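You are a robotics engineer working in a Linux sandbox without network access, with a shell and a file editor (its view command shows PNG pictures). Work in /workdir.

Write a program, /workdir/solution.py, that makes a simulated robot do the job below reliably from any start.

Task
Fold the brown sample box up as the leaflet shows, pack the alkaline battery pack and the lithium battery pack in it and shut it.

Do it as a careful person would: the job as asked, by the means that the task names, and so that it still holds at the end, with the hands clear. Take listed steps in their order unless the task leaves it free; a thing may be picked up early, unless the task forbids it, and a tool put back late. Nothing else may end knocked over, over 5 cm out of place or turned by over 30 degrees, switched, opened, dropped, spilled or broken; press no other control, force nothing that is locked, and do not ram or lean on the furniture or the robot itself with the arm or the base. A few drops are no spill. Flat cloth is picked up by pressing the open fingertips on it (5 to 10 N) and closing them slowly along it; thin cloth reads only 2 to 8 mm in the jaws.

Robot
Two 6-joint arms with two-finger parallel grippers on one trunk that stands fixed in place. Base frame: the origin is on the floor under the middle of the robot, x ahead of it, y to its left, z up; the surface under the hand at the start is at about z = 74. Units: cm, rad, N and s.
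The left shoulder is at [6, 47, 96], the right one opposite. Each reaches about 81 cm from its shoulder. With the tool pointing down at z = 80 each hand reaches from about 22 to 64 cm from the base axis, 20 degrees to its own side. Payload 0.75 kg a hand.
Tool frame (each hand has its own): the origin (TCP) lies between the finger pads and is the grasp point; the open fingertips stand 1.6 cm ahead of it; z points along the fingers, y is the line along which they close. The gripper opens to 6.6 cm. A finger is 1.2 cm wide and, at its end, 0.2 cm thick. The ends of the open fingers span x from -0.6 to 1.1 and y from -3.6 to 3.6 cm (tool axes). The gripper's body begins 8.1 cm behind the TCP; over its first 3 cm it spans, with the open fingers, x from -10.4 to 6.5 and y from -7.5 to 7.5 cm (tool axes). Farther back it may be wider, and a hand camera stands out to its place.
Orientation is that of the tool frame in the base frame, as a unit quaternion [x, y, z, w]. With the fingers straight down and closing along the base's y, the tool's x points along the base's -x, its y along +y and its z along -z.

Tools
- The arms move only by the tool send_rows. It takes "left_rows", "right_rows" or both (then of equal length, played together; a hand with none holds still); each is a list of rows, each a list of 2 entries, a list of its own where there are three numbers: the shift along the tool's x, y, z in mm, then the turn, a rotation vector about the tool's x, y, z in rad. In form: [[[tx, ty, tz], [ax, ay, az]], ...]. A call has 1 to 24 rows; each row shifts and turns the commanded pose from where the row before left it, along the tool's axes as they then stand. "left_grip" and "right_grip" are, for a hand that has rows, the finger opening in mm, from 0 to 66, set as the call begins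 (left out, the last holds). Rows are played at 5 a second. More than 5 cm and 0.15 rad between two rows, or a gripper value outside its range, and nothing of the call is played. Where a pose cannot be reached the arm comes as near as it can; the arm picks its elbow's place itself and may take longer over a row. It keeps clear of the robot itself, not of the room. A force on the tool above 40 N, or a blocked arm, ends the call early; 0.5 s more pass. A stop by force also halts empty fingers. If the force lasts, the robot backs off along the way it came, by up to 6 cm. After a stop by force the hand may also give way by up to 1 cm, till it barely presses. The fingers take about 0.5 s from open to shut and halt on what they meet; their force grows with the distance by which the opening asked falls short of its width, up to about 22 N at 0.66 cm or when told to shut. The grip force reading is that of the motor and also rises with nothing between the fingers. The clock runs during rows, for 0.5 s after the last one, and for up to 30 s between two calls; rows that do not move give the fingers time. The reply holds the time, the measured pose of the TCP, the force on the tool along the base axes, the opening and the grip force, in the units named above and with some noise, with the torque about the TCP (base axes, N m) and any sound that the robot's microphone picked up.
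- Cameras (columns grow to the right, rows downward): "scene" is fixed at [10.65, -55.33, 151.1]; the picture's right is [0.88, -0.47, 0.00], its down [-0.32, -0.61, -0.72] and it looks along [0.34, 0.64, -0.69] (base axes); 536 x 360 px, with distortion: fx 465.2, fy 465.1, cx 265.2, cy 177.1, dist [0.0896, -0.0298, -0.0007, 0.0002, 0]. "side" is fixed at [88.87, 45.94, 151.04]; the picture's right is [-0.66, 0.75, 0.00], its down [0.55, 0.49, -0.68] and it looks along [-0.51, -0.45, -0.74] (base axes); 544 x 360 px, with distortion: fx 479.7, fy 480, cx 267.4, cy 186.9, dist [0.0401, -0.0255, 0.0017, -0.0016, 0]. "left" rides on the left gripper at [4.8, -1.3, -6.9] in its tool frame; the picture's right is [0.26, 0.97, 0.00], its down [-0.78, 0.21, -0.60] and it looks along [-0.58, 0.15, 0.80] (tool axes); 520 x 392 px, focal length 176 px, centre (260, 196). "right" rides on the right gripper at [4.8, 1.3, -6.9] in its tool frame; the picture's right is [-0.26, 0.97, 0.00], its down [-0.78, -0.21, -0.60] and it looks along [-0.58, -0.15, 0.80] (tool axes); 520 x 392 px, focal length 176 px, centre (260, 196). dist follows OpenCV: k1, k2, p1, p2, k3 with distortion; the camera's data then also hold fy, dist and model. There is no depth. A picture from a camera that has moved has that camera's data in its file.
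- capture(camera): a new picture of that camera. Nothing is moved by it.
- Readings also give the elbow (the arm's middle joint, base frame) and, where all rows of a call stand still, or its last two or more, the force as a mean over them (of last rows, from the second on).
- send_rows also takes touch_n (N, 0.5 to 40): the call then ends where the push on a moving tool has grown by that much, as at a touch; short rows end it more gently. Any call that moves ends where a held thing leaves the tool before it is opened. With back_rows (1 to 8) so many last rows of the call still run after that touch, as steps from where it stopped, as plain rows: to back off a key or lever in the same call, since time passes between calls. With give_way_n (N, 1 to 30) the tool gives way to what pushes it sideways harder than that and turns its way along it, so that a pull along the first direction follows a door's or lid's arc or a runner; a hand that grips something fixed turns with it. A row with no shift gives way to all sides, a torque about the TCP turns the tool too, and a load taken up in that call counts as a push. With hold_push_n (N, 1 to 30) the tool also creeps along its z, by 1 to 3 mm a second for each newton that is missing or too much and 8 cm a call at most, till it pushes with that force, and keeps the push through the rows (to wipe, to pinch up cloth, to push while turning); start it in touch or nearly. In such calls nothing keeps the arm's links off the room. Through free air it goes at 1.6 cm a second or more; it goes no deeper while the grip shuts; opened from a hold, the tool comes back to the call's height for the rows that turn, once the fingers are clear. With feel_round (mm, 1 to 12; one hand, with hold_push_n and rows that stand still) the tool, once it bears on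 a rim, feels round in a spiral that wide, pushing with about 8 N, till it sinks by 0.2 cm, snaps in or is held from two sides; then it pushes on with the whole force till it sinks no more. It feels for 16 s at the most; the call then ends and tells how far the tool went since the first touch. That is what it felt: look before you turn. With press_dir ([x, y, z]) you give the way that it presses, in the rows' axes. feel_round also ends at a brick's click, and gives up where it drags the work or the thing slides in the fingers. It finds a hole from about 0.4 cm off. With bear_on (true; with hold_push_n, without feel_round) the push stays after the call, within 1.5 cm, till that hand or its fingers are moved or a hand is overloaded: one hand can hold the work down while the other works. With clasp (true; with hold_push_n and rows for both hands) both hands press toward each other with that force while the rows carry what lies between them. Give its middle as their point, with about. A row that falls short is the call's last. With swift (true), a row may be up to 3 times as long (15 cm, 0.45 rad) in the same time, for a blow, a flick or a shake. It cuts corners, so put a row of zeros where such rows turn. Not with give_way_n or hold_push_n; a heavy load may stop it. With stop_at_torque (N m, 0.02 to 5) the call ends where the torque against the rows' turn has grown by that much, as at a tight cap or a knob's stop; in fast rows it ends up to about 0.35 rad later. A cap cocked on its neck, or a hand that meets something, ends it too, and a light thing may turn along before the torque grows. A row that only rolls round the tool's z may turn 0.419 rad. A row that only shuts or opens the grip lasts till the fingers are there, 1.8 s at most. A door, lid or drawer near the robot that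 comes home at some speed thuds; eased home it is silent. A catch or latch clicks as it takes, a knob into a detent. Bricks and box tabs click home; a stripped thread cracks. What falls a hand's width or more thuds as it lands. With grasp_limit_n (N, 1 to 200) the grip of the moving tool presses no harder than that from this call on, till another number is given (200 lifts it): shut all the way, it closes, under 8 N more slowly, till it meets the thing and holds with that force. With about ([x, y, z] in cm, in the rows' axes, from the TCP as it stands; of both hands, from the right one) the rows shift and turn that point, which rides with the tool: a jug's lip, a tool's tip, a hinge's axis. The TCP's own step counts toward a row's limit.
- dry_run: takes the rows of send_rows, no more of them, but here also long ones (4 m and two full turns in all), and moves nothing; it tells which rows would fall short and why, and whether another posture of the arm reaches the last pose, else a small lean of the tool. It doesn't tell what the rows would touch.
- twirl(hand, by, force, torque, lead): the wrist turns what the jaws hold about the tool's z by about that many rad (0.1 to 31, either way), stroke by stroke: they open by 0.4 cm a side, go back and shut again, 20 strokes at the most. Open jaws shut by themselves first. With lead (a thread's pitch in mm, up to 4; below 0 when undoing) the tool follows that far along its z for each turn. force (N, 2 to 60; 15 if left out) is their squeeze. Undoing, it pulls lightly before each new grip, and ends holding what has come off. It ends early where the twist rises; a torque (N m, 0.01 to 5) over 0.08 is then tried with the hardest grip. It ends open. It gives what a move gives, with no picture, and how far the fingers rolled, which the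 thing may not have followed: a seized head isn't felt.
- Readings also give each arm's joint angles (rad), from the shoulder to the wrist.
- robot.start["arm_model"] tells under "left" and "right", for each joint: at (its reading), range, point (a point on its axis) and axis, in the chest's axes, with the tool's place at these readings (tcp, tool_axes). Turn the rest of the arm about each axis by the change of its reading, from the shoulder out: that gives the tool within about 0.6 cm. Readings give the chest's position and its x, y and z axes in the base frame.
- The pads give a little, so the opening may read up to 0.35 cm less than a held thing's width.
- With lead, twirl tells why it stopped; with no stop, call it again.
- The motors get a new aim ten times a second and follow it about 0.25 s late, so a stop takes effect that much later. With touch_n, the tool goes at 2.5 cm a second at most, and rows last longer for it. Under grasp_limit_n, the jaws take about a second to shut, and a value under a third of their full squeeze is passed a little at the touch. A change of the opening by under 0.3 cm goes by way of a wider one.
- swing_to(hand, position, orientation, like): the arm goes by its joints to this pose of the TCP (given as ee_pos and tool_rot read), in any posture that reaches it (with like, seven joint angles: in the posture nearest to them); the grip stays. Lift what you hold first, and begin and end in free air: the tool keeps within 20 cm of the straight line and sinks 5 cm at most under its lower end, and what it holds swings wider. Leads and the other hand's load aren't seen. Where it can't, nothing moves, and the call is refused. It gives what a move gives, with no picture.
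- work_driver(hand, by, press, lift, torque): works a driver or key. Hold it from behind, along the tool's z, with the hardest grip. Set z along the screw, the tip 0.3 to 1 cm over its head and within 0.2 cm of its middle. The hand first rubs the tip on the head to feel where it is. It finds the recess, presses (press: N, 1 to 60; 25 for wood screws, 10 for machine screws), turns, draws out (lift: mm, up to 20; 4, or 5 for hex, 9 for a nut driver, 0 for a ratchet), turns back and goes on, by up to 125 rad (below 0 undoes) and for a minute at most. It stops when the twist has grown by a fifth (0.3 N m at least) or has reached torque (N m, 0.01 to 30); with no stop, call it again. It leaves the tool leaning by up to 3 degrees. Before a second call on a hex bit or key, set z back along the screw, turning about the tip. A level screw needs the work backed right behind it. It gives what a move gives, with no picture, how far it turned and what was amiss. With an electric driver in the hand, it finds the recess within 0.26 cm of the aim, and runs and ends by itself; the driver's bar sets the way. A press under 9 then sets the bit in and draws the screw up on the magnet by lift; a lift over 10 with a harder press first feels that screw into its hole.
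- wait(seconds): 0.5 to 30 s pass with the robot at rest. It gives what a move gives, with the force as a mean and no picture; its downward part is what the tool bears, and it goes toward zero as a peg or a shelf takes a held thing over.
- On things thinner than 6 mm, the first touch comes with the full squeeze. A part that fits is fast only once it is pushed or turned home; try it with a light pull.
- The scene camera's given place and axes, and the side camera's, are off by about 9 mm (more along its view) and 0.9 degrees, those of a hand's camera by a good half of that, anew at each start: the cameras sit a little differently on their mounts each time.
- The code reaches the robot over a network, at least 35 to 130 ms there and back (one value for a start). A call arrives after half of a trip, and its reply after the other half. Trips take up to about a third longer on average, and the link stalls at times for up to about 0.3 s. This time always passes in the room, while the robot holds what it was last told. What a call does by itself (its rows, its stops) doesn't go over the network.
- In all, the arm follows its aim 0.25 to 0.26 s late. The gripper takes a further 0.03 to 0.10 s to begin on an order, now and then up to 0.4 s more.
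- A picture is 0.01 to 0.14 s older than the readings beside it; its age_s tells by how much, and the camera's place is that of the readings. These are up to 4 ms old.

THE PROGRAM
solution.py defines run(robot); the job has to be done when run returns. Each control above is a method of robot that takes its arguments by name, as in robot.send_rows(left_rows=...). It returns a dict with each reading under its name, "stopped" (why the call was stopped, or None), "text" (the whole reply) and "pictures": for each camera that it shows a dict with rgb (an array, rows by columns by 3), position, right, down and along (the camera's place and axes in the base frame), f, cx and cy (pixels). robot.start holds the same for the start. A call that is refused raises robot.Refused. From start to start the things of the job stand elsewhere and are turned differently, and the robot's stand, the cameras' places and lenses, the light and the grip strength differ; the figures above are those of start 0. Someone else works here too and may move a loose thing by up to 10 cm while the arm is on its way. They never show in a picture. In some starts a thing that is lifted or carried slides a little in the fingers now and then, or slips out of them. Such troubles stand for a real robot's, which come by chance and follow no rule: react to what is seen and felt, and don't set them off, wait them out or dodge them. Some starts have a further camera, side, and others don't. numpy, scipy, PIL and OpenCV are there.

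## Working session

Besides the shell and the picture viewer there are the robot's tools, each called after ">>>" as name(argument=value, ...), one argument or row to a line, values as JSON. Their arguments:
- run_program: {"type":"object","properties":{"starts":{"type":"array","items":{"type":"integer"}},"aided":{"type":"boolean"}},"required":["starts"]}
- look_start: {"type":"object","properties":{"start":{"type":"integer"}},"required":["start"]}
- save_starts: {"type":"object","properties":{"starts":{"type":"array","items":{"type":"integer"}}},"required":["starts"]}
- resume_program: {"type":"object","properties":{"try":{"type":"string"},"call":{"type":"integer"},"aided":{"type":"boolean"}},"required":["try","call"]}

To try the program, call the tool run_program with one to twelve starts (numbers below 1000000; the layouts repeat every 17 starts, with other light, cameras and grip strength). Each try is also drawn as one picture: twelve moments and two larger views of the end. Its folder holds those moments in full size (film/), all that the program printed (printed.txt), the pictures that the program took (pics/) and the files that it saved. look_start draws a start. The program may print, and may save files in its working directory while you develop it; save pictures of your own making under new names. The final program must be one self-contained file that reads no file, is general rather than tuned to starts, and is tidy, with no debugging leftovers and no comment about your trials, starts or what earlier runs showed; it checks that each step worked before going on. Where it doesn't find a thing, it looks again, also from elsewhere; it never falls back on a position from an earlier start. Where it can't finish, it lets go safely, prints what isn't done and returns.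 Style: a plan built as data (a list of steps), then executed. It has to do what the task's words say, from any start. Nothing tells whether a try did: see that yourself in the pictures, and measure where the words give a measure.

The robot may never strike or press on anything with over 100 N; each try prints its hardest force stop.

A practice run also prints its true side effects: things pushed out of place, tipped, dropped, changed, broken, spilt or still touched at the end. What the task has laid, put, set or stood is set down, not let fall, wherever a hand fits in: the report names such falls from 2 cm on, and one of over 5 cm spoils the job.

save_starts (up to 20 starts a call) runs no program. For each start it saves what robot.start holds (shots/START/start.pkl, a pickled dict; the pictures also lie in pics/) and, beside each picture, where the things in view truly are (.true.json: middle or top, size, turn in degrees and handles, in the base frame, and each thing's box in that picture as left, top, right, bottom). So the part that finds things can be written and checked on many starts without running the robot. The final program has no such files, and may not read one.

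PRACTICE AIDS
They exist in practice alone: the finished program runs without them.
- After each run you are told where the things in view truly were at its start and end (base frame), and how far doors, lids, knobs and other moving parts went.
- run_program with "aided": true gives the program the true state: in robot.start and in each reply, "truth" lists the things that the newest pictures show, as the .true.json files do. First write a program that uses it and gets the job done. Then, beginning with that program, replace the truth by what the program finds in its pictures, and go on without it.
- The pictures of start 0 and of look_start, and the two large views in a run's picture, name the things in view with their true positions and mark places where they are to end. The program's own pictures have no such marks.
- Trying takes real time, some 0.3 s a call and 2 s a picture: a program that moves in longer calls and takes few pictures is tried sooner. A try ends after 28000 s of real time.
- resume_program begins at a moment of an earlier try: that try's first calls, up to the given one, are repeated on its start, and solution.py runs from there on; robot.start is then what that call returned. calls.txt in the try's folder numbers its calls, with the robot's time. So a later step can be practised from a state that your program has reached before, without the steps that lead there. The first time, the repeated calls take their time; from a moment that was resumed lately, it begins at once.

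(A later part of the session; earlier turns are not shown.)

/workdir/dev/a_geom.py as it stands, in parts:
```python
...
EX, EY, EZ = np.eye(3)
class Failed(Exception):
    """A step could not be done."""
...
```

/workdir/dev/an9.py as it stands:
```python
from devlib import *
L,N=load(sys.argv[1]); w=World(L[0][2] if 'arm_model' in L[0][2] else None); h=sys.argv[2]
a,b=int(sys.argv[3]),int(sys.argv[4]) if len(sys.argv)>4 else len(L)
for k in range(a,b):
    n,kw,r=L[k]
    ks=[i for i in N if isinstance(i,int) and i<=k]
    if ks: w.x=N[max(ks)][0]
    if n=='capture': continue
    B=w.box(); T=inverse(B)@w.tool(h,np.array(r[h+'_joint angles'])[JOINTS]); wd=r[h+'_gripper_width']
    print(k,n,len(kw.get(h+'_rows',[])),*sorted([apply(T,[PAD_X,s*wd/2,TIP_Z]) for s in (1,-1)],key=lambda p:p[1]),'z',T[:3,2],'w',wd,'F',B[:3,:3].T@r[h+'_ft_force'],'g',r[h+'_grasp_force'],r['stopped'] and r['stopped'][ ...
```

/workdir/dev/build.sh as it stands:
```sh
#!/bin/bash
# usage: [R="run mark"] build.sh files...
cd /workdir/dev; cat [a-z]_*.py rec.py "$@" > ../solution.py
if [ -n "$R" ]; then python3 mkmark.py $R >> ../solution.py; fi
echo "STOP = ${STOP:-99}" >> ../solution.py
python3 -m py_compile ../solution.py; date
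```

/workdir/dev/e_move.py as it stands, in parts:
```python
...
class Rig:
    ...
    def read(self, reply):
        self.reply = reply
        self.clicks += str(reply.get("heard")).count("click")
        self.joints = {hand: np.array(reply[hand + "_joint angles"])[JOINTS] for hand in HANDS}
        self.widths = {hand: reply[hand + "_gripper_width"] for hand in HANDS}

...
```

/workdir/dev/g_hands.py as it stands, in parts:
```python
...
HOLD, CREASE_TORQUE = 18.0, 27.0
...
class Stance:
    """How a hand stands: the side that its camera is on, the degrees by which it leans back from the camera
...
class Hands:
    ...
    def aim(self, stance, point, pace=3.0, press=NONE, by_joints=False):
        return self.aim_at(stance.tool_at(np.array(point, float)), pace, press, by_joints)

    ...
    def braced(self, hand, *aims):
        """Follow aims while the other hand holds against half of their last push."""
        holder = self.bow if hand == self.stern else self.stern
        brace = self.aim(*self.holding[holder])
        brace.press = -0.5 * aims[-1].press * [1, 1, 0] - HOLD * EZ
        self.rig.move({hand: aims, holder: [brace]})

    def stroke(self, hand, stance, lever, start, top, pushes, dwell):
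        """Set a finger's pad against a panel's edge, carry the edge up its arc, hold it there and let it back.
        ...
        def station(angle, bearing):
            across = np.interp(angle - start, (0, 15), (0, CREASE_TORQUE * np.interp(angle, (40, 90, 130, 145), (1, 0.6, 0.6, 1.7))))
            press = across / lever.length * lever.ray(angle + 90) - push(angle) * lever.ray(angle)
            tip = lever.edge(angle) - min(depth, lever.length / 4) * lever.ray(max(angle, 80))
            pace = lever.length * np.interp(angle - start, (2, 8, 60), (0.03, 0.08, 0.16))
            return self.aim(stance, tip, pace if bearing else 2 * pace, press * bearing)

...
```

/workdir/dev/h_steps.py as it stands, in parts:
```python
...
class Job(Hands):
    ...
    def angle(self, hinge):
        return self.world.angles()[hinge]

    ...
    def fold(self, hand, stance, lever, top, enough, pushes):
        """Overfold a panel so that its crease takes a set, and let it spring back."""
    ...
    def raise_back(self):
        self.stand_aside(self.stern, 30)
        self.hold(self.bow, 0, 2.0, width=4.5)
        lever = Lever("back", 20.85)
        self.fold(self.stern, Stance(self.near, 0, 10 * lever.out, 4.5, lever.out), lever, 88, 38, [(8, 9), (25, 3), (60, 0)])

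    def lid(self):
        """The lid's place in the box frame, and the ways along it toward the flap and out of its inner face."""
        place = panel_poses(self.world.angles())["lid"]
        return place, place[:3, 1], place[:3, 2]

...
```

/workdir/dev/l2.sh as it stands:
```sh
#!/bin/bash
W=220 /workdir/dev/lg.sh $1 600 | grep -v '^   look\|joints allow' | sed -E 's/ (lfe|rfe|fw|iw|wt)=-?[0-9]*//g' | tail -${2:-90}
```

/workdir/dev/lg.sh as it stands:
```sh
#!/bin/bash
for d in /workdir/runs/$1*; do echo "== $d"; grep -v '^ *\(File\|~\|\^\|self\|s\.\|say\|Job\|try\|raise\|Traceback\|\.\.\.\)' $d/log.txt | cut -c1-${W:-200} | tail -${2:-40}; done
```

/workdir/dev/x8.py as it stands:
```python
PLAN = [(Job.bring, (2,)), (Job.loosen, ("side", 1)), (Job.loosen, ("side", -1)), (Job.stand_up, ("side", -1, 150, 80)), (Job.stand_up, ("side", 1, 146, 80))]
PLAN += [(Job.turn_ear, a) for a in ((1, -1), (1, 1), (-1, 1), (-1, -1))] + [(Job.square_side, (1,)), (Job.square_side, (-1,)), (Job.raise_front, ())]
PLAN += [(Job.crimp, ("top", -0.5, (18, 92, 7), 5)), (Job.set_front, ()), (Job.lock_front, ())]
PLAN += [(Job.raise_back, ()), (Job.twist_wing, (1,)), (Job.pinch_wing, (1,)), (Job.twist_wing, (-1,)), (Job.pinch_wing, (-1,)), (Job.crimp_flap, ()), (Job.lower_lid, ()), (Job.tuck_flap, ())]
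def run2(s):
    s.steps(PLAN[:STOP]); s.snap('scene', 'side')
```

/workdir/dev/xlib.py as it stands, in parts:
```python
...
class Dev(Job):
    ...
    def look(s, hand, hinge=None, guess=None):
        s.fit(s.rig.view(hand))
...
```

```bash
cd /workdir/dev; python3 an9.py 042 right 8 42 | cut -c1-150; for r in 021 029; do W=130 ./lg.sh $r 400 | grep -v '^   look' | grep -A14 'loosen\|raise_front' | head -50; done
```

```text
8 send_rows 2 [-0.1  24.99  5.23] [-0.09 29.36  4.43] z [-0.01 -0.18 -0.98] w 4.45 F [-1.61 -0.78  4.6 ] g 0.0 None []
10 send_rows 4 [ 0.15 24.97  0.78] [ 0.14 29.4   0.03] z [ 0.   -0.17 -0.99] w 4.49 F [ 6.89  4.58 16.3 ] g 0.8 None []
11 send_rows 5 [ 0.03 23.91  0.84] [ 0.08 28.46  0.03] z [ 0.   -0.18 -0.98] w 4.62 F [12.37 15.69  8.6 ] g 5.0 None []
12 send_rows 18 [ 0.02  4.02 21.51] [ 0.02  8.4  20.71] z [ 0.   -0.18 -0.98] w 4.45 F [ 8.35  9.16 -3.6 ] g 0.0 None []
13 wait 0 [-0.04  3.92 21.54] [-0.04  8.3  20.75] z [-0.   -0.18 -0.98] w 4.45 F [ 6.01  6.6  -2.6 ] g 0.1 None []
14 send_rows 9 [-0.06 23.36 14.1 ] [-0.04 27.74 13.35] z [ 0.01 -0.17 -0.99] w 4.45 F [ 2.28 -1.14 -5.8 ] g 0.1 None []
16 send_rows 2 [-0.33 25.8   9.92] [-0.34 30.18  9.15] z [ 0.   -0.17 -0.99] w 4.45 F [-1.31 -1.39  3.9 ] g 0.1 None []
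17 send_rows 2 [-0.17 25.02  5.58] [-0.19 29.41  4.82] z [-0.   -0.17 -0.99] w 4.45 F [-3.1  -0.58  3.7 ] g 0.0 None []
19 send_rows 4 [ 0.26 24.98  0.82] [ 0.24 29.4   0.04] z [ 0.01 -0.17 -0.98] w 4.49 F [ 0.62  0.69 21.6 ] g 0.5 None []
20 send_rows 5 [-0.05 23.83  0.89] [ 0.03 28.37  0.07] z [-0.   -0.18 -0.98] w 4.62 F [14.19 17.05 11.6 ] g 6.0 None []
21 send_rows 19 [ 0.13  2.37 21.63] [ 0.13  6.75 20.84] z [ 0.   -0.18 -0.98] w 4.45 F [ 9.99  9.1  -3.3 ] g 0.1 None []
22 wait 0 [ 0.01  2.24 21.59] [ 0.02  6.62 20.79] z [ 0.   -0.18 -0.98] w 4.45 F [ 6.17  6.94 -2.1 ] g 0.1 None []
23 send_rows 10 [ 0.1  23.17 14.63] [ 0.12 27.56 13.87] z [ 0.   -0.17 -0.98] w 4.45 F [ 1.6  -0.01 -6.3 ] g 0.1 None []
25 send_rows 2 [-0.12 25.65  9.93] [-0.11 30.03  9.14] z [ 0.   -0.18 -0.98] w 4.45 F [-1.61 -1.69  3.5 ] g 0.2 None []
26 send_rows 2 [ 0.07 24.96  6.94] [ 0.07 29.34  6.16] z [ 0.   -0.18 -0.98] w 4.45 F [-2.5  -0.09  3.4 ] g 0.1 None []
28 send_rows 6 [ 0.15 24.88  1.19] [ 0.11 29.26  0.42] z [ 0.   -0.17 -0.98] w 4.45 F [-1.09  0.51  3.8 ] g 0.6 None []
29 send_rows 5 [-0.05 23.67  1.25] [-0.02 28.22  0.42] z [ 0.   -0.18 -0.98] w 4.62 F [ 9.8  13.02  3.8 ] g 4.9 None []
30 send_rows 19 [-0.    0.65 20.52] [ 0.01  5.07 19.73] z [-0.   -0.18 -0.98] w 4.49 F [ 9.88 10.73 -2.7 ] g 0.5 None []
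31 wait 0 [ 0.03  0.51 20.45] [ 0.04  4.93 19.67] z [ 0.   -0.17 -0.98] w 4.49 F [ 6.65  7.15 -0.9 ] g 0.8 None []
32 send_rows 10 [ 0.11 22.9  15.42] [ 0.13 27.28 14.66] z [ 0.01 -0.17 -0.99] w 4.45 F [-0.01 -0.1  -6.  ] g 0.1 None []
34 send_rows 1 [ 0.12 22.57 15.68] [ 0.14 26.95 14.91] z [ 0.   -0.17 -0.99] w 4.45 F [ 6.4  4.1 -0.8] g 0.1 None []
35 send_rows 1 [ 0.06 22.54 15.69] [ 0.08 26.93 14.92] z [ 0.   -0.17 -0.98] w 4.45 F [7.1 3.9 1. ] g 0.1 None []
37 send_rows 6 [-0.01 22.41 10.03] [ 0.   26.79  9.24] z [-0.01 -0.18 -0.98] w 4.45 F [-2.   -0.41  4.2 ] g 0.2 None []
38 send_rows 5 [ 0.03 21.12 10.11] [ 0.07 25.5   9.29] z [ 0.   -0.18 -0.98] w 4.45 F [7.09 4.51 0.8 ] g 0.0 None []
39 send_rows 16 [-0.05  0.69 20.27] [-0.05  5.11 19.5 ] z [ 0.   -0.17 -0.98] w 4.49 F [ 7.48 11.41 -2.2 ] g 0.7 None []
40 wait 0 [-0.04  0.65 20.3 ] [-0.04  5.08 19.53] z [ 0.   -0.17 -0.98] w 4.49 F [1.89 4.6  0.4 ] g 0.2 None []
41 send_rows 15 [ 0.01 22.77 15.34] [ 0.03 27.15 14.58] z [ 0.01 -0.17 -0.99] w 4.45 F [ 1.79  0.91 -6.4 ] g 0.1 None []
STEP 1 loosen_side (1,)
  r 9.1 -0.0 0.6 e 0.1 0.0 -0.1 F -3 -6 19 #18 t33 37.7 2.2 -178 | 
  l -10.2 0.0 0.7 e -0.1 -0.1 0.1 F 20 -19 18 #22 t42 37.7 2.2 -178 | 
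  l -9.4 0.0 0.7 e 0.3 -0.5 0.2 F -28 12 -1 #23 t43 37.6 2.2 -178 | 
  l -2.8 0.0 15.6 e 0.0 -0.6 -0.2 F -18 8 5 #24 t46 35.0 2.2 -177 tilt46 | bw=14 ls=6 l=6 rlw=4 rs=45
  l -10.4 0.0 9.4 e -0.1 -0.2 -0.5 F -0 1 -6 #26 t52 37.4 2.2 -177 tilt7 | fw=2 rlw=3 rs=7
MARK 2 #28 t55 37.4 2.2 -177 | rs=15
STEP 2 loosen_side (-1,)
  r -9.1 -0.0 0.6 e -0.2 -0.0 -0.0 F -14 -11 22 #35 t69 37.4 2.3 -177 | rs=15
  l 10.2 -0.0 0.7 e 0.1 -0.1 0.2 F 5 -16 19 #40 t82 37.4 2.2 -177 | rs=15
  l 9.4 -0.0 0.7 e 0.2 0.3 0.2 F 19 -14 16 #41 t83 37.0 1.7 -176 | rs=15
  l 2.8 0.0 15.6 e -0.5 -0.6 -1.3 F 5 1 -5 #42 t86 39.3 1.9 -177 tilt42 | bw=12 fw=2 llw=4 ls=42 l=5 rs=40
  l 10.4 0.0 9.4 e -0.1 -0.0 -0.1 F -1 2 -6 #44 t92 37.4 1.8 -177 tilt13 | bw=3 fw=2 llw=2 ls=14 l=2 rs=22
MARK 3 #46 t94 37.1 1.6 -177 | ls=16 rs=22
STEP 3 raise_side (-1,)
  r -0.0 2.5 0.6 e -0.3 0.0 0.0 F -0 -3 20 #53 t111 37.1 1.7 -177 | ls=16 rs=22
  l -9.5 -3.2 0.7 e 0.6 -0.1 0.3 F -21 9 -2 #58 t121 36.9 1.2 -176 | ls=18 rs=22
  l -3.5 -3.2 2.3 e 0.1 0.0 0.5 F -8 2 10 #60 t127 36.6 1.2 -175 | lbe=-3 lfe=-3 ls=136 rs=22
  l -9.9 -3.2 7.6 e 0.1 -0.0 -0.5 F 1 0 -6 #62 t136 36.6 1.3 -174 | ls=80 rs=22
MARK 4 #63 t136 36.6 1.3 -174 | ls=80 rs=22
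STEP 4 raise_side (1,)
  r -4.3 2.9 0.5 e 0.0 0.0 -0.0 F -2 -5 19 #67 t147 40.6 1.3 -175 | ls=80 rs=22
STEP 11 raise_front ()
  r -0.0 4.0 0.6 e -0.2 -0.0 -0.2 F 1 -3 20 #159 t379 37.6 -0.1 -177 | lbe=85 lfe=88 ls=82 rbe=91 rfe=92 rs=92
  l -0.0 -14.0 0.4 e 0.2 -0.2 0.1 F 1 -3 14 #163 t387 37.6 -0.1 -177 | lbe=85 lfe=88 ls=82 rbe=91 rfe=92 rs=92
  l 0.0 -13.2 0.4 e 0.1 0.3 0.1 F 13 -26 13 #164 t388 37.4 -0.3 -178 | lbe=85 lfe=88 ls=82 rbe=91 rfe=92 rs=92
  l -0.0 -10.4 6.3 e -0.0 0.2 -0.2 F 7 -11 1 #165 t391 37.6 -0.5 -178 | fw=38 iw=9 lbe=86 lfe=88 ls=82 rbe=91 rfe=92 rs=92 wt=11
  l -0.0 -14.5 6.4 e 0.1 -0.1 -0.3 F -0 0 -7 #167 t397 37.6 -0.5 -178 | fw=17 lbe=85 lfe=88 ls=82 rbe=91 rfe=92 rs=92
  l 0.0 -13.9 2.0 e 0.0 0.0 -0.0 F -1 0 4 #172 t402 37.6 -0.5 -178 | fw=17 lbe=85 lfe=88 ls=82 rbe=91 rfe=92 rs=92
  l -0.0 -13.0 2.0 e 0.1 0.4 0.1 F 8 -7 2 #173 t403 37.4 -0.6 -178 | fw=17 lbe=85 lfe=88 ls=82 rbe=91 rfe=92 rs=92
  l 0.0 -5.3 7.5 e -0.0 0.0 -0.0 F 8 -12 3 #174 t407 37.4 -0.6 -178 | fw=88 iw=5 lbe=85 lfe=89 ls=82 rbe=91 rfe=92 rs=92 wt=6
  l 0.0 -13.9 8.6 e 0.1 -0.2 -0.3 F 1 0 -7 #176 t416 37.4 -0.6 -178 | fw=45 lbe=85 lfe=88 ls=82 rbe=91 rfe=92 rs=92
MARK 12 #177 t416 37.4 -0.6 -178 | fw=45 lbe=85 lfe=88 ls=82 rbe=91 rfe=92 rs=92
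STEP 12 crimp ('top', -0.5, (35, 68, 7))
  r -0.0 5.5 0.7 e -0.3 -0.0 -0.2 F -6 -5 18 #181 t423 37.5 -0.6 -178 | fw=45 lbe=85 lfe=88 ls=82 rbe=91 rfe=92 rs=92
  l -0.0 -10.4 2.9 e -0.0 -0.0 -0.0 F 6 -7 5 #185 t428 37.5 -0.6 -178 | fw=45 lbe=85 lfe=88 ls=82 rbe=91 rfe=92 rs=92
  l -0.0 -10.4 2.9 e -0.0 0.2 -0.0 F 7 -5 5 #186 t429 37.5 -0.6 -178 | fw=45 iw=4 lbe=85 lfe=88 ls=82 rbe=91 rfe=92 rs=92 wt=11
```

```bash
cd /workdir/dev; python3 - <<'E'
s=open('g_hands.py').read()
s=s.replace('''        """Follow aims while the other hand holds against half of their last push."""''','''        """Follow aims while the other hand holds against half of their hardest push."""''')
s=s.replace("brace.press = -0.5 * aims[-1].press * [1, 1, 0] - HOLD * EZ","brace.press = -0.5 * max((aim.press * [1, 1, 0] for aim in aims), key=np.linalg.norm) - HOLD * EZ")
s=s.replace("pace = lever.length * np.interp(angle - start, (2, 8, 60), (0.03, 0.08, 0.16))","pace = lever.length * np.interp(angle - start, (2, 10, 60), (0.012, 0.04, 0.12 if depth < 0.6 else 0.16))")
open('g_hands.py','w').write(s)
s=open('h_steps.py').read()
a=s.index("        self.fold(self.stern, Stance(self.near, 0, 10 * lever.out, 4.5, lever.out), lever, 88"); b=s.index("    def lid(self)")
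s=s[:a]+'''        stance = Stance(self.near, 0, 10 * lever.out, 4.5, lever.out)
        for push in (9, 12, 7, 10, None):
            if self.angle("back") + self.angle("lid") > 5:
                break
            if push is None:
                raise Failed("the lid does not come off the table")
            self.stroke(self.stern, stance, lever, 0, 35, [(0, push)], 2)
            self.look(self.stern, "back", 10)
        self.stroke(self.stern, stance, lever, self.angle("back") + 0.8 * self.angle("lid"), 96, [(8, 5), (60, 0)], 6)
        self.look(self.stern, "back", 35)

'''+s[b:]
open('h_steps.py','w').write(s)
E
R="040 15" ./build.sh xlib.py x8.py
```

```text
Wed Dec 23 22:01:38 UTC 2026resume at call 222
```

>>> resume_program(
  try="040_start6",
  call=222,
  aided=true,
)

```text
start 6: the program ran to its end; ended at 561 s after 27 calls; force stops 1, the hardest at 40 N; side effects: sample box is still touched; picture: runs/043_start6/film.png
truly, at the start (base frame, cm): brown sample box middle [43.4, -2.2, 74.1], turned -176.0 degrees; alkaline battery pack middle [34.4, 30.0, 74.9], turned 106.0 degrees; brown sample box inside top [43.4, -2.4, 74.3], turned -176.0 degrees; lithium battery pack middle [49.7, 22.7, 74.9], turned 64.0 degrees; brown sample box right side middle [33.4, -2.9, 74.1], turned to 0.0 degrees (shut 90.0, open 0.0); brown sample box right front ear middle [32.7, 6.6, 74.1], turned to 0.0 degrees (shut 90.0, open 0.0); brown sample box right back ear middle [34.1, -12.3, 74.1], turned to 0.0 degrees (shut 90.0, open 0.0); brown sample box front wall middle [42.7, 7.3, 74.1], turned to -0.0 degrees (shut 90.0, open 0.0); brown sample box back wall middle [44.1, -11.7, 74.1], turned to -0.0 degrees (shut 90.0,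 open 0.0); brown sample box wall top middle [42.6, 9.5, 74.1], turned to 0.0 degrees (shut 90.0, open 0.0); brown sample box inner wall middle [42.4, 11.6, 74.1], turned to 0.0 degrees (shut 90.0, open 0.0); brown sample box left side middle [53.4, -1.5, 74.1], turned to 0.0 degrees (shut 90.0, open 0.0); brown sample box right lid wing middle [35.7, -21.6, 74.1], turned to 0.0 degrees (shut 90.0, open 0.0); yellow t-shirt middle [61.5, 42.0, 75.1], its own corners (two of the hem, then the upper outer ends) [[73.5, 44.4, 75.3], [73.3, 37.8, 74.9], [64.7, 35.0, 74.9], [64.8, 49.2, 75.1]], the middle of its top edge [74.0, 42.2, 74.8], 27% lying open; brown sample box lid middle [44.8, -20.7, 74.1], turned to -0.0 degrees (shut 90.0, open 0.0); brown sample box left front ear middle [52.7, 8.1, 74.1], turned to 0.0 degrees (shut 90.0, open 0.0)
truly, at the end (base frame, cm): brown sample box middle [40.1, -1.3, 74.1], turned 180.0 degrees; alkaline battery pack middle [34.4, 30.0, 74.9], turned 106.0 degrees; brown sample box inside top [40.1, -1.5, 74.3], turned 180.0 degrees; lithium battery pack middle [49.7, 22.7, 74.9], turned 64.0 degrees; brown sample box left side middle [48.3, -1.3, 76.0], turned to 89.0 degrees (shut 90.0, open 0.0); brown sample box inner wall middle [40.1, 5.7, 76.0], turned to 87.1 degrees (shut 90.0, open 0.0); brown sample box right side middle [32.0, -1.3, 76.0], turned to 91.9 degrees (shut 90.0, open 0.0); brown sample box back wall middle [40.1, -10.8, 74.2], turned to 3.1 degrees (shut 90.0, open 0.0); brown sample box left back ear middle [46.2, -8.8, 76.0], turned to 84.9 degrees (shut 90.0, open 0.0); brown sample box right back ear middle [34.2, -8.6, 75.9], turned to 90.4 degrees (shut 90.0, open 0.0); brown sample box wall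 top middle [40.1, 6.1, 77.8], turned to 91.8 degrees (shut 90.0, open 0.0); brown sample box front wall middle [40.1, 6.4, 76.0], turned to 89.2 degrees (shut 90.0, open 0.0); brown sample box lid flap middle [40.1, -27.7, 78.9], turned to 1.3 degrees (shut 90.0, open 0.0); brown sample box right lid wing middle [31.0, -19.7, 76.5], turned to 0.9 degrees (shut 90.0, open 0.0); brown sample box lid middle [40.1, -19.5, 76.4], turned to 13.6 degrees (shut 90.0, open 0.0); brown sample box left lid wing middle [49.2, -19.7, 76.5], turned to 0.9 degrees (shut 90.0, open 0.0)
truly, parts that move: brown sample box right side turns from 90 (shut) to 0 (open) degrees: 0 at the start, 0 to 92 on the way, 91.9 at the end; brown sample box right front ear turns from 90 (shut) to 0 (open) degrees: 0 at the start, 0 to 0 on the way, 0 at the end; brown sample box right back ear turns from 90 (shut) to 0 (open) degrees: 0 at the start, 0 to 90.5 on the way, 90.4 at the end; brown sample box front wall turns from 90 (shut) to 0 (open) degrees: -0 at the start, -0 to 89.2 on the way, 89.2 at the end; brown sample box back wall turns from 90 (shut) to 0 (open) degrees: -0 at the start, -0 to 7.5 on the way, 3.1 at the end; brown sample box wall top turns from 90 (shut) to 0 (open) degrees: 0 at the start, 0 to 91.9 on the way, 91.8 at the end; brown sample box inner wall turns from 90 (shut) to 0 (open) degrees: 0 at the start, 0 to 87.1 on the way, 87.1 at the end; brown sample box left side turns from 90 (shut) to 0 (open) degrees: 0 at the start, 0 to 89.1 on the way, 89 at the end
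on the tool passed its limit at 40 N (the readings are from after the stop); the commanded pose is now the measured one
```

```bash
cd /workdir/dev; ./l2.sh 043
```

```text
== /workdir/runs/043_start6
STEP 15 raise_back ()
  l 0.0 2.0 0.6 e 0.1 0.0 -0.1 F -2 2 18 #228 t513 37.0 -1.2 -179 | lbe=85 ls=89 rbe=90 rs=92
  r -0.0 27.1 0.4 e 0.1 -0.1 0.0 F 8 3 14 #232 t521 37.0 -1.2 -179 | lbe=85 ls=89 rbe=90 rs=92
  r 0.0 26.3 0.4 e -0.0 -0.2 0.1 F 8 14 7 #233 t522 37.0 -1.2 -179 | lbe=85 ls=89 rbe=90 rs=92
  r -0.0 22.5 12.4 e 0.0 -0.4 -0.1 F -2 4 -4 #234 t526 37.0 -1.1 -179 | bw=8 lbe=85 ls=89 l=33 rbe=90 rs=92
  r 0.0 27.5 7.7 e -0.2 0.1 -0.2 F 1 1 -6 #236 t532 37.0 -1.2 -179 | lbe=85 ls=89 l=9 rbe=90 rs=92
  r 0.0 27.0 1.9 e 0.1 -0.0 0.0 F -3 0 5 #241 t536 37.0 -1.2 -179 | lbe=85 ls=89 l=8 rbe=90 rs=92
  r 0.0 26.1 1.9 e -0.1 -0.4 0.2 F 8 7 3 #242 t538 37.0 -1.2 -179 | lbe=85 ls=89 l=9 rbe=90 rs=92
  r 0.0 3.4 20.1 e 0.2 0.2 0.0 F 9 10 -3 #243 t544 37.0 -1.1 -179 | bw=3 lbe=85 ls=89 l=12 rbe=90 rs=92
  r 0.0 25.0 15.0 e 0.0 0.2 -0.4 F 1 -0 -6 #245 t553 37.0 -1.2 -179 | bw=3 lbe=85 ls=89 l=12 rbe=90 rs=92
MARK 16 #246 t553 37.0 -1.2 -179 | bw=3 lbe=85 ls=89 l=12 rbe=90 rs=92
STEP 16 twist_wing (1,)
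  l -3.1 2.1 0.5 e 0.4 -0.0 -0.1 F 2 1 19 #247 t556 40.1 -1.3 -180 | bw=3 lbe=85 ls=89 l=14 rbe=90 rs=92
  !! 249 stops so far: 1, the hardest at 40 N
  !! 249 stopped in row 1 (right hand): the force on the tool passed its limit at 40 N (the readings are from after the
    rows = rows[self.play(hands, rows[:24], options):]
<run_path>.Failed: a move was stopped: stopped in row 1 (right hand): the force on the tool passed its limit at 40 N (the readings are from after the stop); the commanded pose is now the measured one
```

```bash
cd /workdir/dev; wc -l [a-z]_*.py; cat a_geom.py b_arm.py
```

```text
  146 a_geom.py
   53 b_arm.py
  173 c_world.py
  190 d_fit.py
  166 e_move.py
  172 g_hands.py
  352 h_steps.py
 1252 total
"""Fold the sample box, pack both battery packs in it and shut it.

Lengths are in cm, hinge angles in degrees. The box frame has its origin on the
table under the middle of the box's floor, y toward the lid and z up.
"""
import re

import cv2
import numpy as np
from scipy.ndimage import gaussian_filter, map_coordinates
from scipy.spatial.transform import Rotation

HANDS = ("left", "right")
TABLE_Z = 74.0
EX, EY, EZ = np.eye(3)


class Failed(Exception):
    """A step could not be done."""


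# ---------------------------------------------------------------- geometry

def unit(v):
    v = np.asarray(v, float)
    return v / np.linalg.norm(v)


def skew(v):
    return np.array([[0, -v[2], v[1]], [v[2], 0, -v[0]], [-v[1], v[0], 0]])


def turn(rotvec):
    """Rotation matrix of a rotation vector."""
    k = skew(rotvec)
    a = np.linalg.norm(rotvec)
    if a < 1e-9:
        return np.eye(3) + k
    return np.eye(3) + np.sin(a) / a * k + (1 - np.cos(a)) / a ** 2 * k @ k


def rotvec_of(rot):
    return Rotation.from_matrix(rot).as_rotvec()


def pose(position=(0, 0, 0), rot=np.eye(3)):
    t = np.eye(4)
    t[:3, :3], t[:3, 3] = rot, position
    return t


def inverse(t):
    return pose(-t[:3, :3].T @ t[:3, 3], t[:3, :3].T)


def apply(t, points):
    return np.asarray(points, float) @ t[:3, :3].T + t[:3, 3]


def about(point, rotvec):
    """The turn by rotvec about an axis through point."""
    rot = turn(rotvec)
    return pose(point - rot @ point, rot)


def nudge(six):
    return pose(six[:3], turn(six[3:]))


def gap(a, b):
    """Shift and turn that lead from pose a to pose b, along the outer axes."""
    return np.r_[b[:3, 3] - a[:3, 3], rotvec_of(b[:3, :3] @ a[:3, :3].T)]


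def blend(a, b, share):
    d = gap(a, b) * share
    return pose(a[:3, 3] + d[:3], turn(d[3:]) @ a[:3, :3])


def sind(degrees):
    return np.sin(np.radians(degrees))


def cosd(degrees):
    return np.cos(np.radians(degrees))


# ---------------------------------------------------------------- the blank

CARD = 0.25
SIDE_X, END_Y, EAR_Y, WALL = 8.15, 7.65, 7.38, 3.7
TOP_Y, INNER_Y, LID_Y, FLAP_Y, WING_X = -11.35, -12.05, 11.35, 25.6, 7.8


def both_halves(half):
    return half + [(-x, y) for x, y in reversed(half)]


def blank_panels():
    """name -> (parent, point on the hinge, hinge axis, outline when flat)."""
    panels = {
        "floor": (None, (0, 0), EX, both_halves([(SIDE_X, -END_Y), (SIDE_X, END_Y)])),
        "front": ("floor", (0, -END_Y), -EX, both_halves([(8.28, TOP_Y), (8.28, -END_Y)])),
        "top": ("front", (0, TOP_Y), -EX, both_halves([(7.88, INNER_Y), (7.93, TOP_Y)])),
        "inner": ("top", (0, INNER_Y), -EX, both_halves(
            [(2.75, -15.42), (2.9, -15.7), (6.1, -15.7), (6.25, -15.42), (7.63, -15.42), (7.88, INNER_Y)])),
        "back": ("floor", (0, END_Y), EX, both_halves([(8.25, END_Y), (8.25, LID_Y)])),
        "lid": ("back", (0, LID_Y), EX, both_halves([(WING_X, LID_Y), (WING_X, FLAP_Y)])),
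        "flap": ("lid", (0, FLAP_Y), EX, both_halves([(7.33, FLAP_Y), (6.1, 28.5)])),
    }
    ear = [(8.47, EAR_Y), (11.73, EAR_Y), (11.73, 9.95), (10.72, 11.85), (8.47, 11.85)]
    wing = [(WING_X, 12.05), (8.4, 12.15), (9.2, 12.7), (10.1, 13.75), (10.7, 15.0),
            (10.7, 23.85), (WING_X, 25.0)]
    for s in (1, -1):
        side = [(SIDE_X, -EAR_Y), (11.9, -EAR_Y), (11.9, EAR_Y), (SIDE_X, EAR_Y)]
        panels["side", s] = ("floor", (s * SIDE_X, 0), -s * EY, [(s * x, y) for x, y in side])
        panels["wing", s] = ("lid", (s * WING_X, 0), -s * EY, [(s * x, y) for x, y in wing])
        for e in (1, -1):
            panels["ear", s, e] = (("side", s), (0, e * EAR_Y), e * EX, [(s * x, e * y) for x, y in ear])
    return panels


PANELS = blank_panels()
NAMES = list(PANELS)
HINGES = NAMES[1:]
SLOTS = [[(s * x, y) for x, y in ((2.68, -7.13), (6.33, -7.13), (6.33, -6.65), (2.68, -6.65))] for s in (1, -1)]


def hinge_point(name):
    return np.array([*PANELS[name][1], CARD / 2])


def panel_poses(angles):
    """Where each panel is carried from its flat place, in the box frame."""
    poses = {"floor": np.eye(4)}
    for name in HINGES:
        parent, _, axis, _ = PANELS[name]
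        poses[name] = poses[parent] @ about(hinge_point(name), np.radians(angles.get(name, 0)) * axis)
    return poses


def lineage(name):
    """The hinges between the floor and this panel."""
    return [] if name == "floor" else lineage(PANELS[name][0]) + [name]


# ---------------------------------------------------------------- the arms

JOINTS = [0, 1, 3, 4, 5, 6]
TIP_X, TIP_Z, TIP_HALF = 0.39, 1.6, 0.5


class Chain:
    """Kinematics of one arm, as its motors read."""

    def __init__(self, start, hand):
        model = start["arm_model"][hand]
        chest = pose(start["chest position"], Rotation.from_matrix(np.transpose(start["chest axes"])).as_matrix())
        self.at = np.array(model["at"])[JOINTS]
        self.low, self.high = np.array(model["range"])[JOINTS].T
        self.points = apply(chest, np.array(model["point"])[JOINTS])
        self.axes = np.array([unit(a) for a in np.array(model["axis"])[JOINTS]]) @ chest[:3, :3].T
        self.tool = chest @ pose(model["tcp"], Rotation.from_matrix(np.transpose(model["tool_axes"])).as_matrix())

    def links(self, q):
        """The tool's pose, and each joint's place and axis."""
        t, points, axes = np.eye(4), [], []
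        for point, axis, angle in zip(self.points, self.axes, q - self.at):
            points.append(apply(t, point))
            axes.append(t[:3, :3] @ axis)
            t = t @ about(point, axis * angle)
        return t @ self.tool, np.array(points), np.array(axes)

    def forward(self, q):
        return self.links(q)[0]

    def weight_levers(self, q):
        """How hard the arm's own weight bears on each joint; about 1 at the shoulder at full reach."""
        tool, points, axes = self.links(q)
        middles = (points[1] + points[2]) / 2, (points[2] + points[4]) / 2, (points[4] + tool[:3, 3]) / 2
        levers = np.zeros(6)
        for middle, last in zip(middles, (1, 2, 5)):
            levers[:last + 1] += (np.cross(middle - points, -EZ) * axes).sum(1)[:last + 1] / 120
        return levers

    def solve(self, target, q):
        """Joint angles near q for a tool pose, and by how much they miss it."""
        scale = np.array([1, 1, 1, 20, 20, 20])
        for _ in range(60):
            tool, points, axes = self.links(q)
            miss = gap(tool, target) * scale
            if np.linalg.norm(miss) < 0.005:
                break
            jac = np.hstack([np.cross(axes, tool[:3, 3] - points), 20 * axes]).T
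            step = np.linalg.solve(jac.T @ jac + 0.5 * np.eye(6), jac.T @ miss)
            q = np.clip(q + step * min(1, 0.3 / np.abs(step).max()), self.low + 0.06, self.high - 0.06)
        return q, np.linalg.norm(miss)
```

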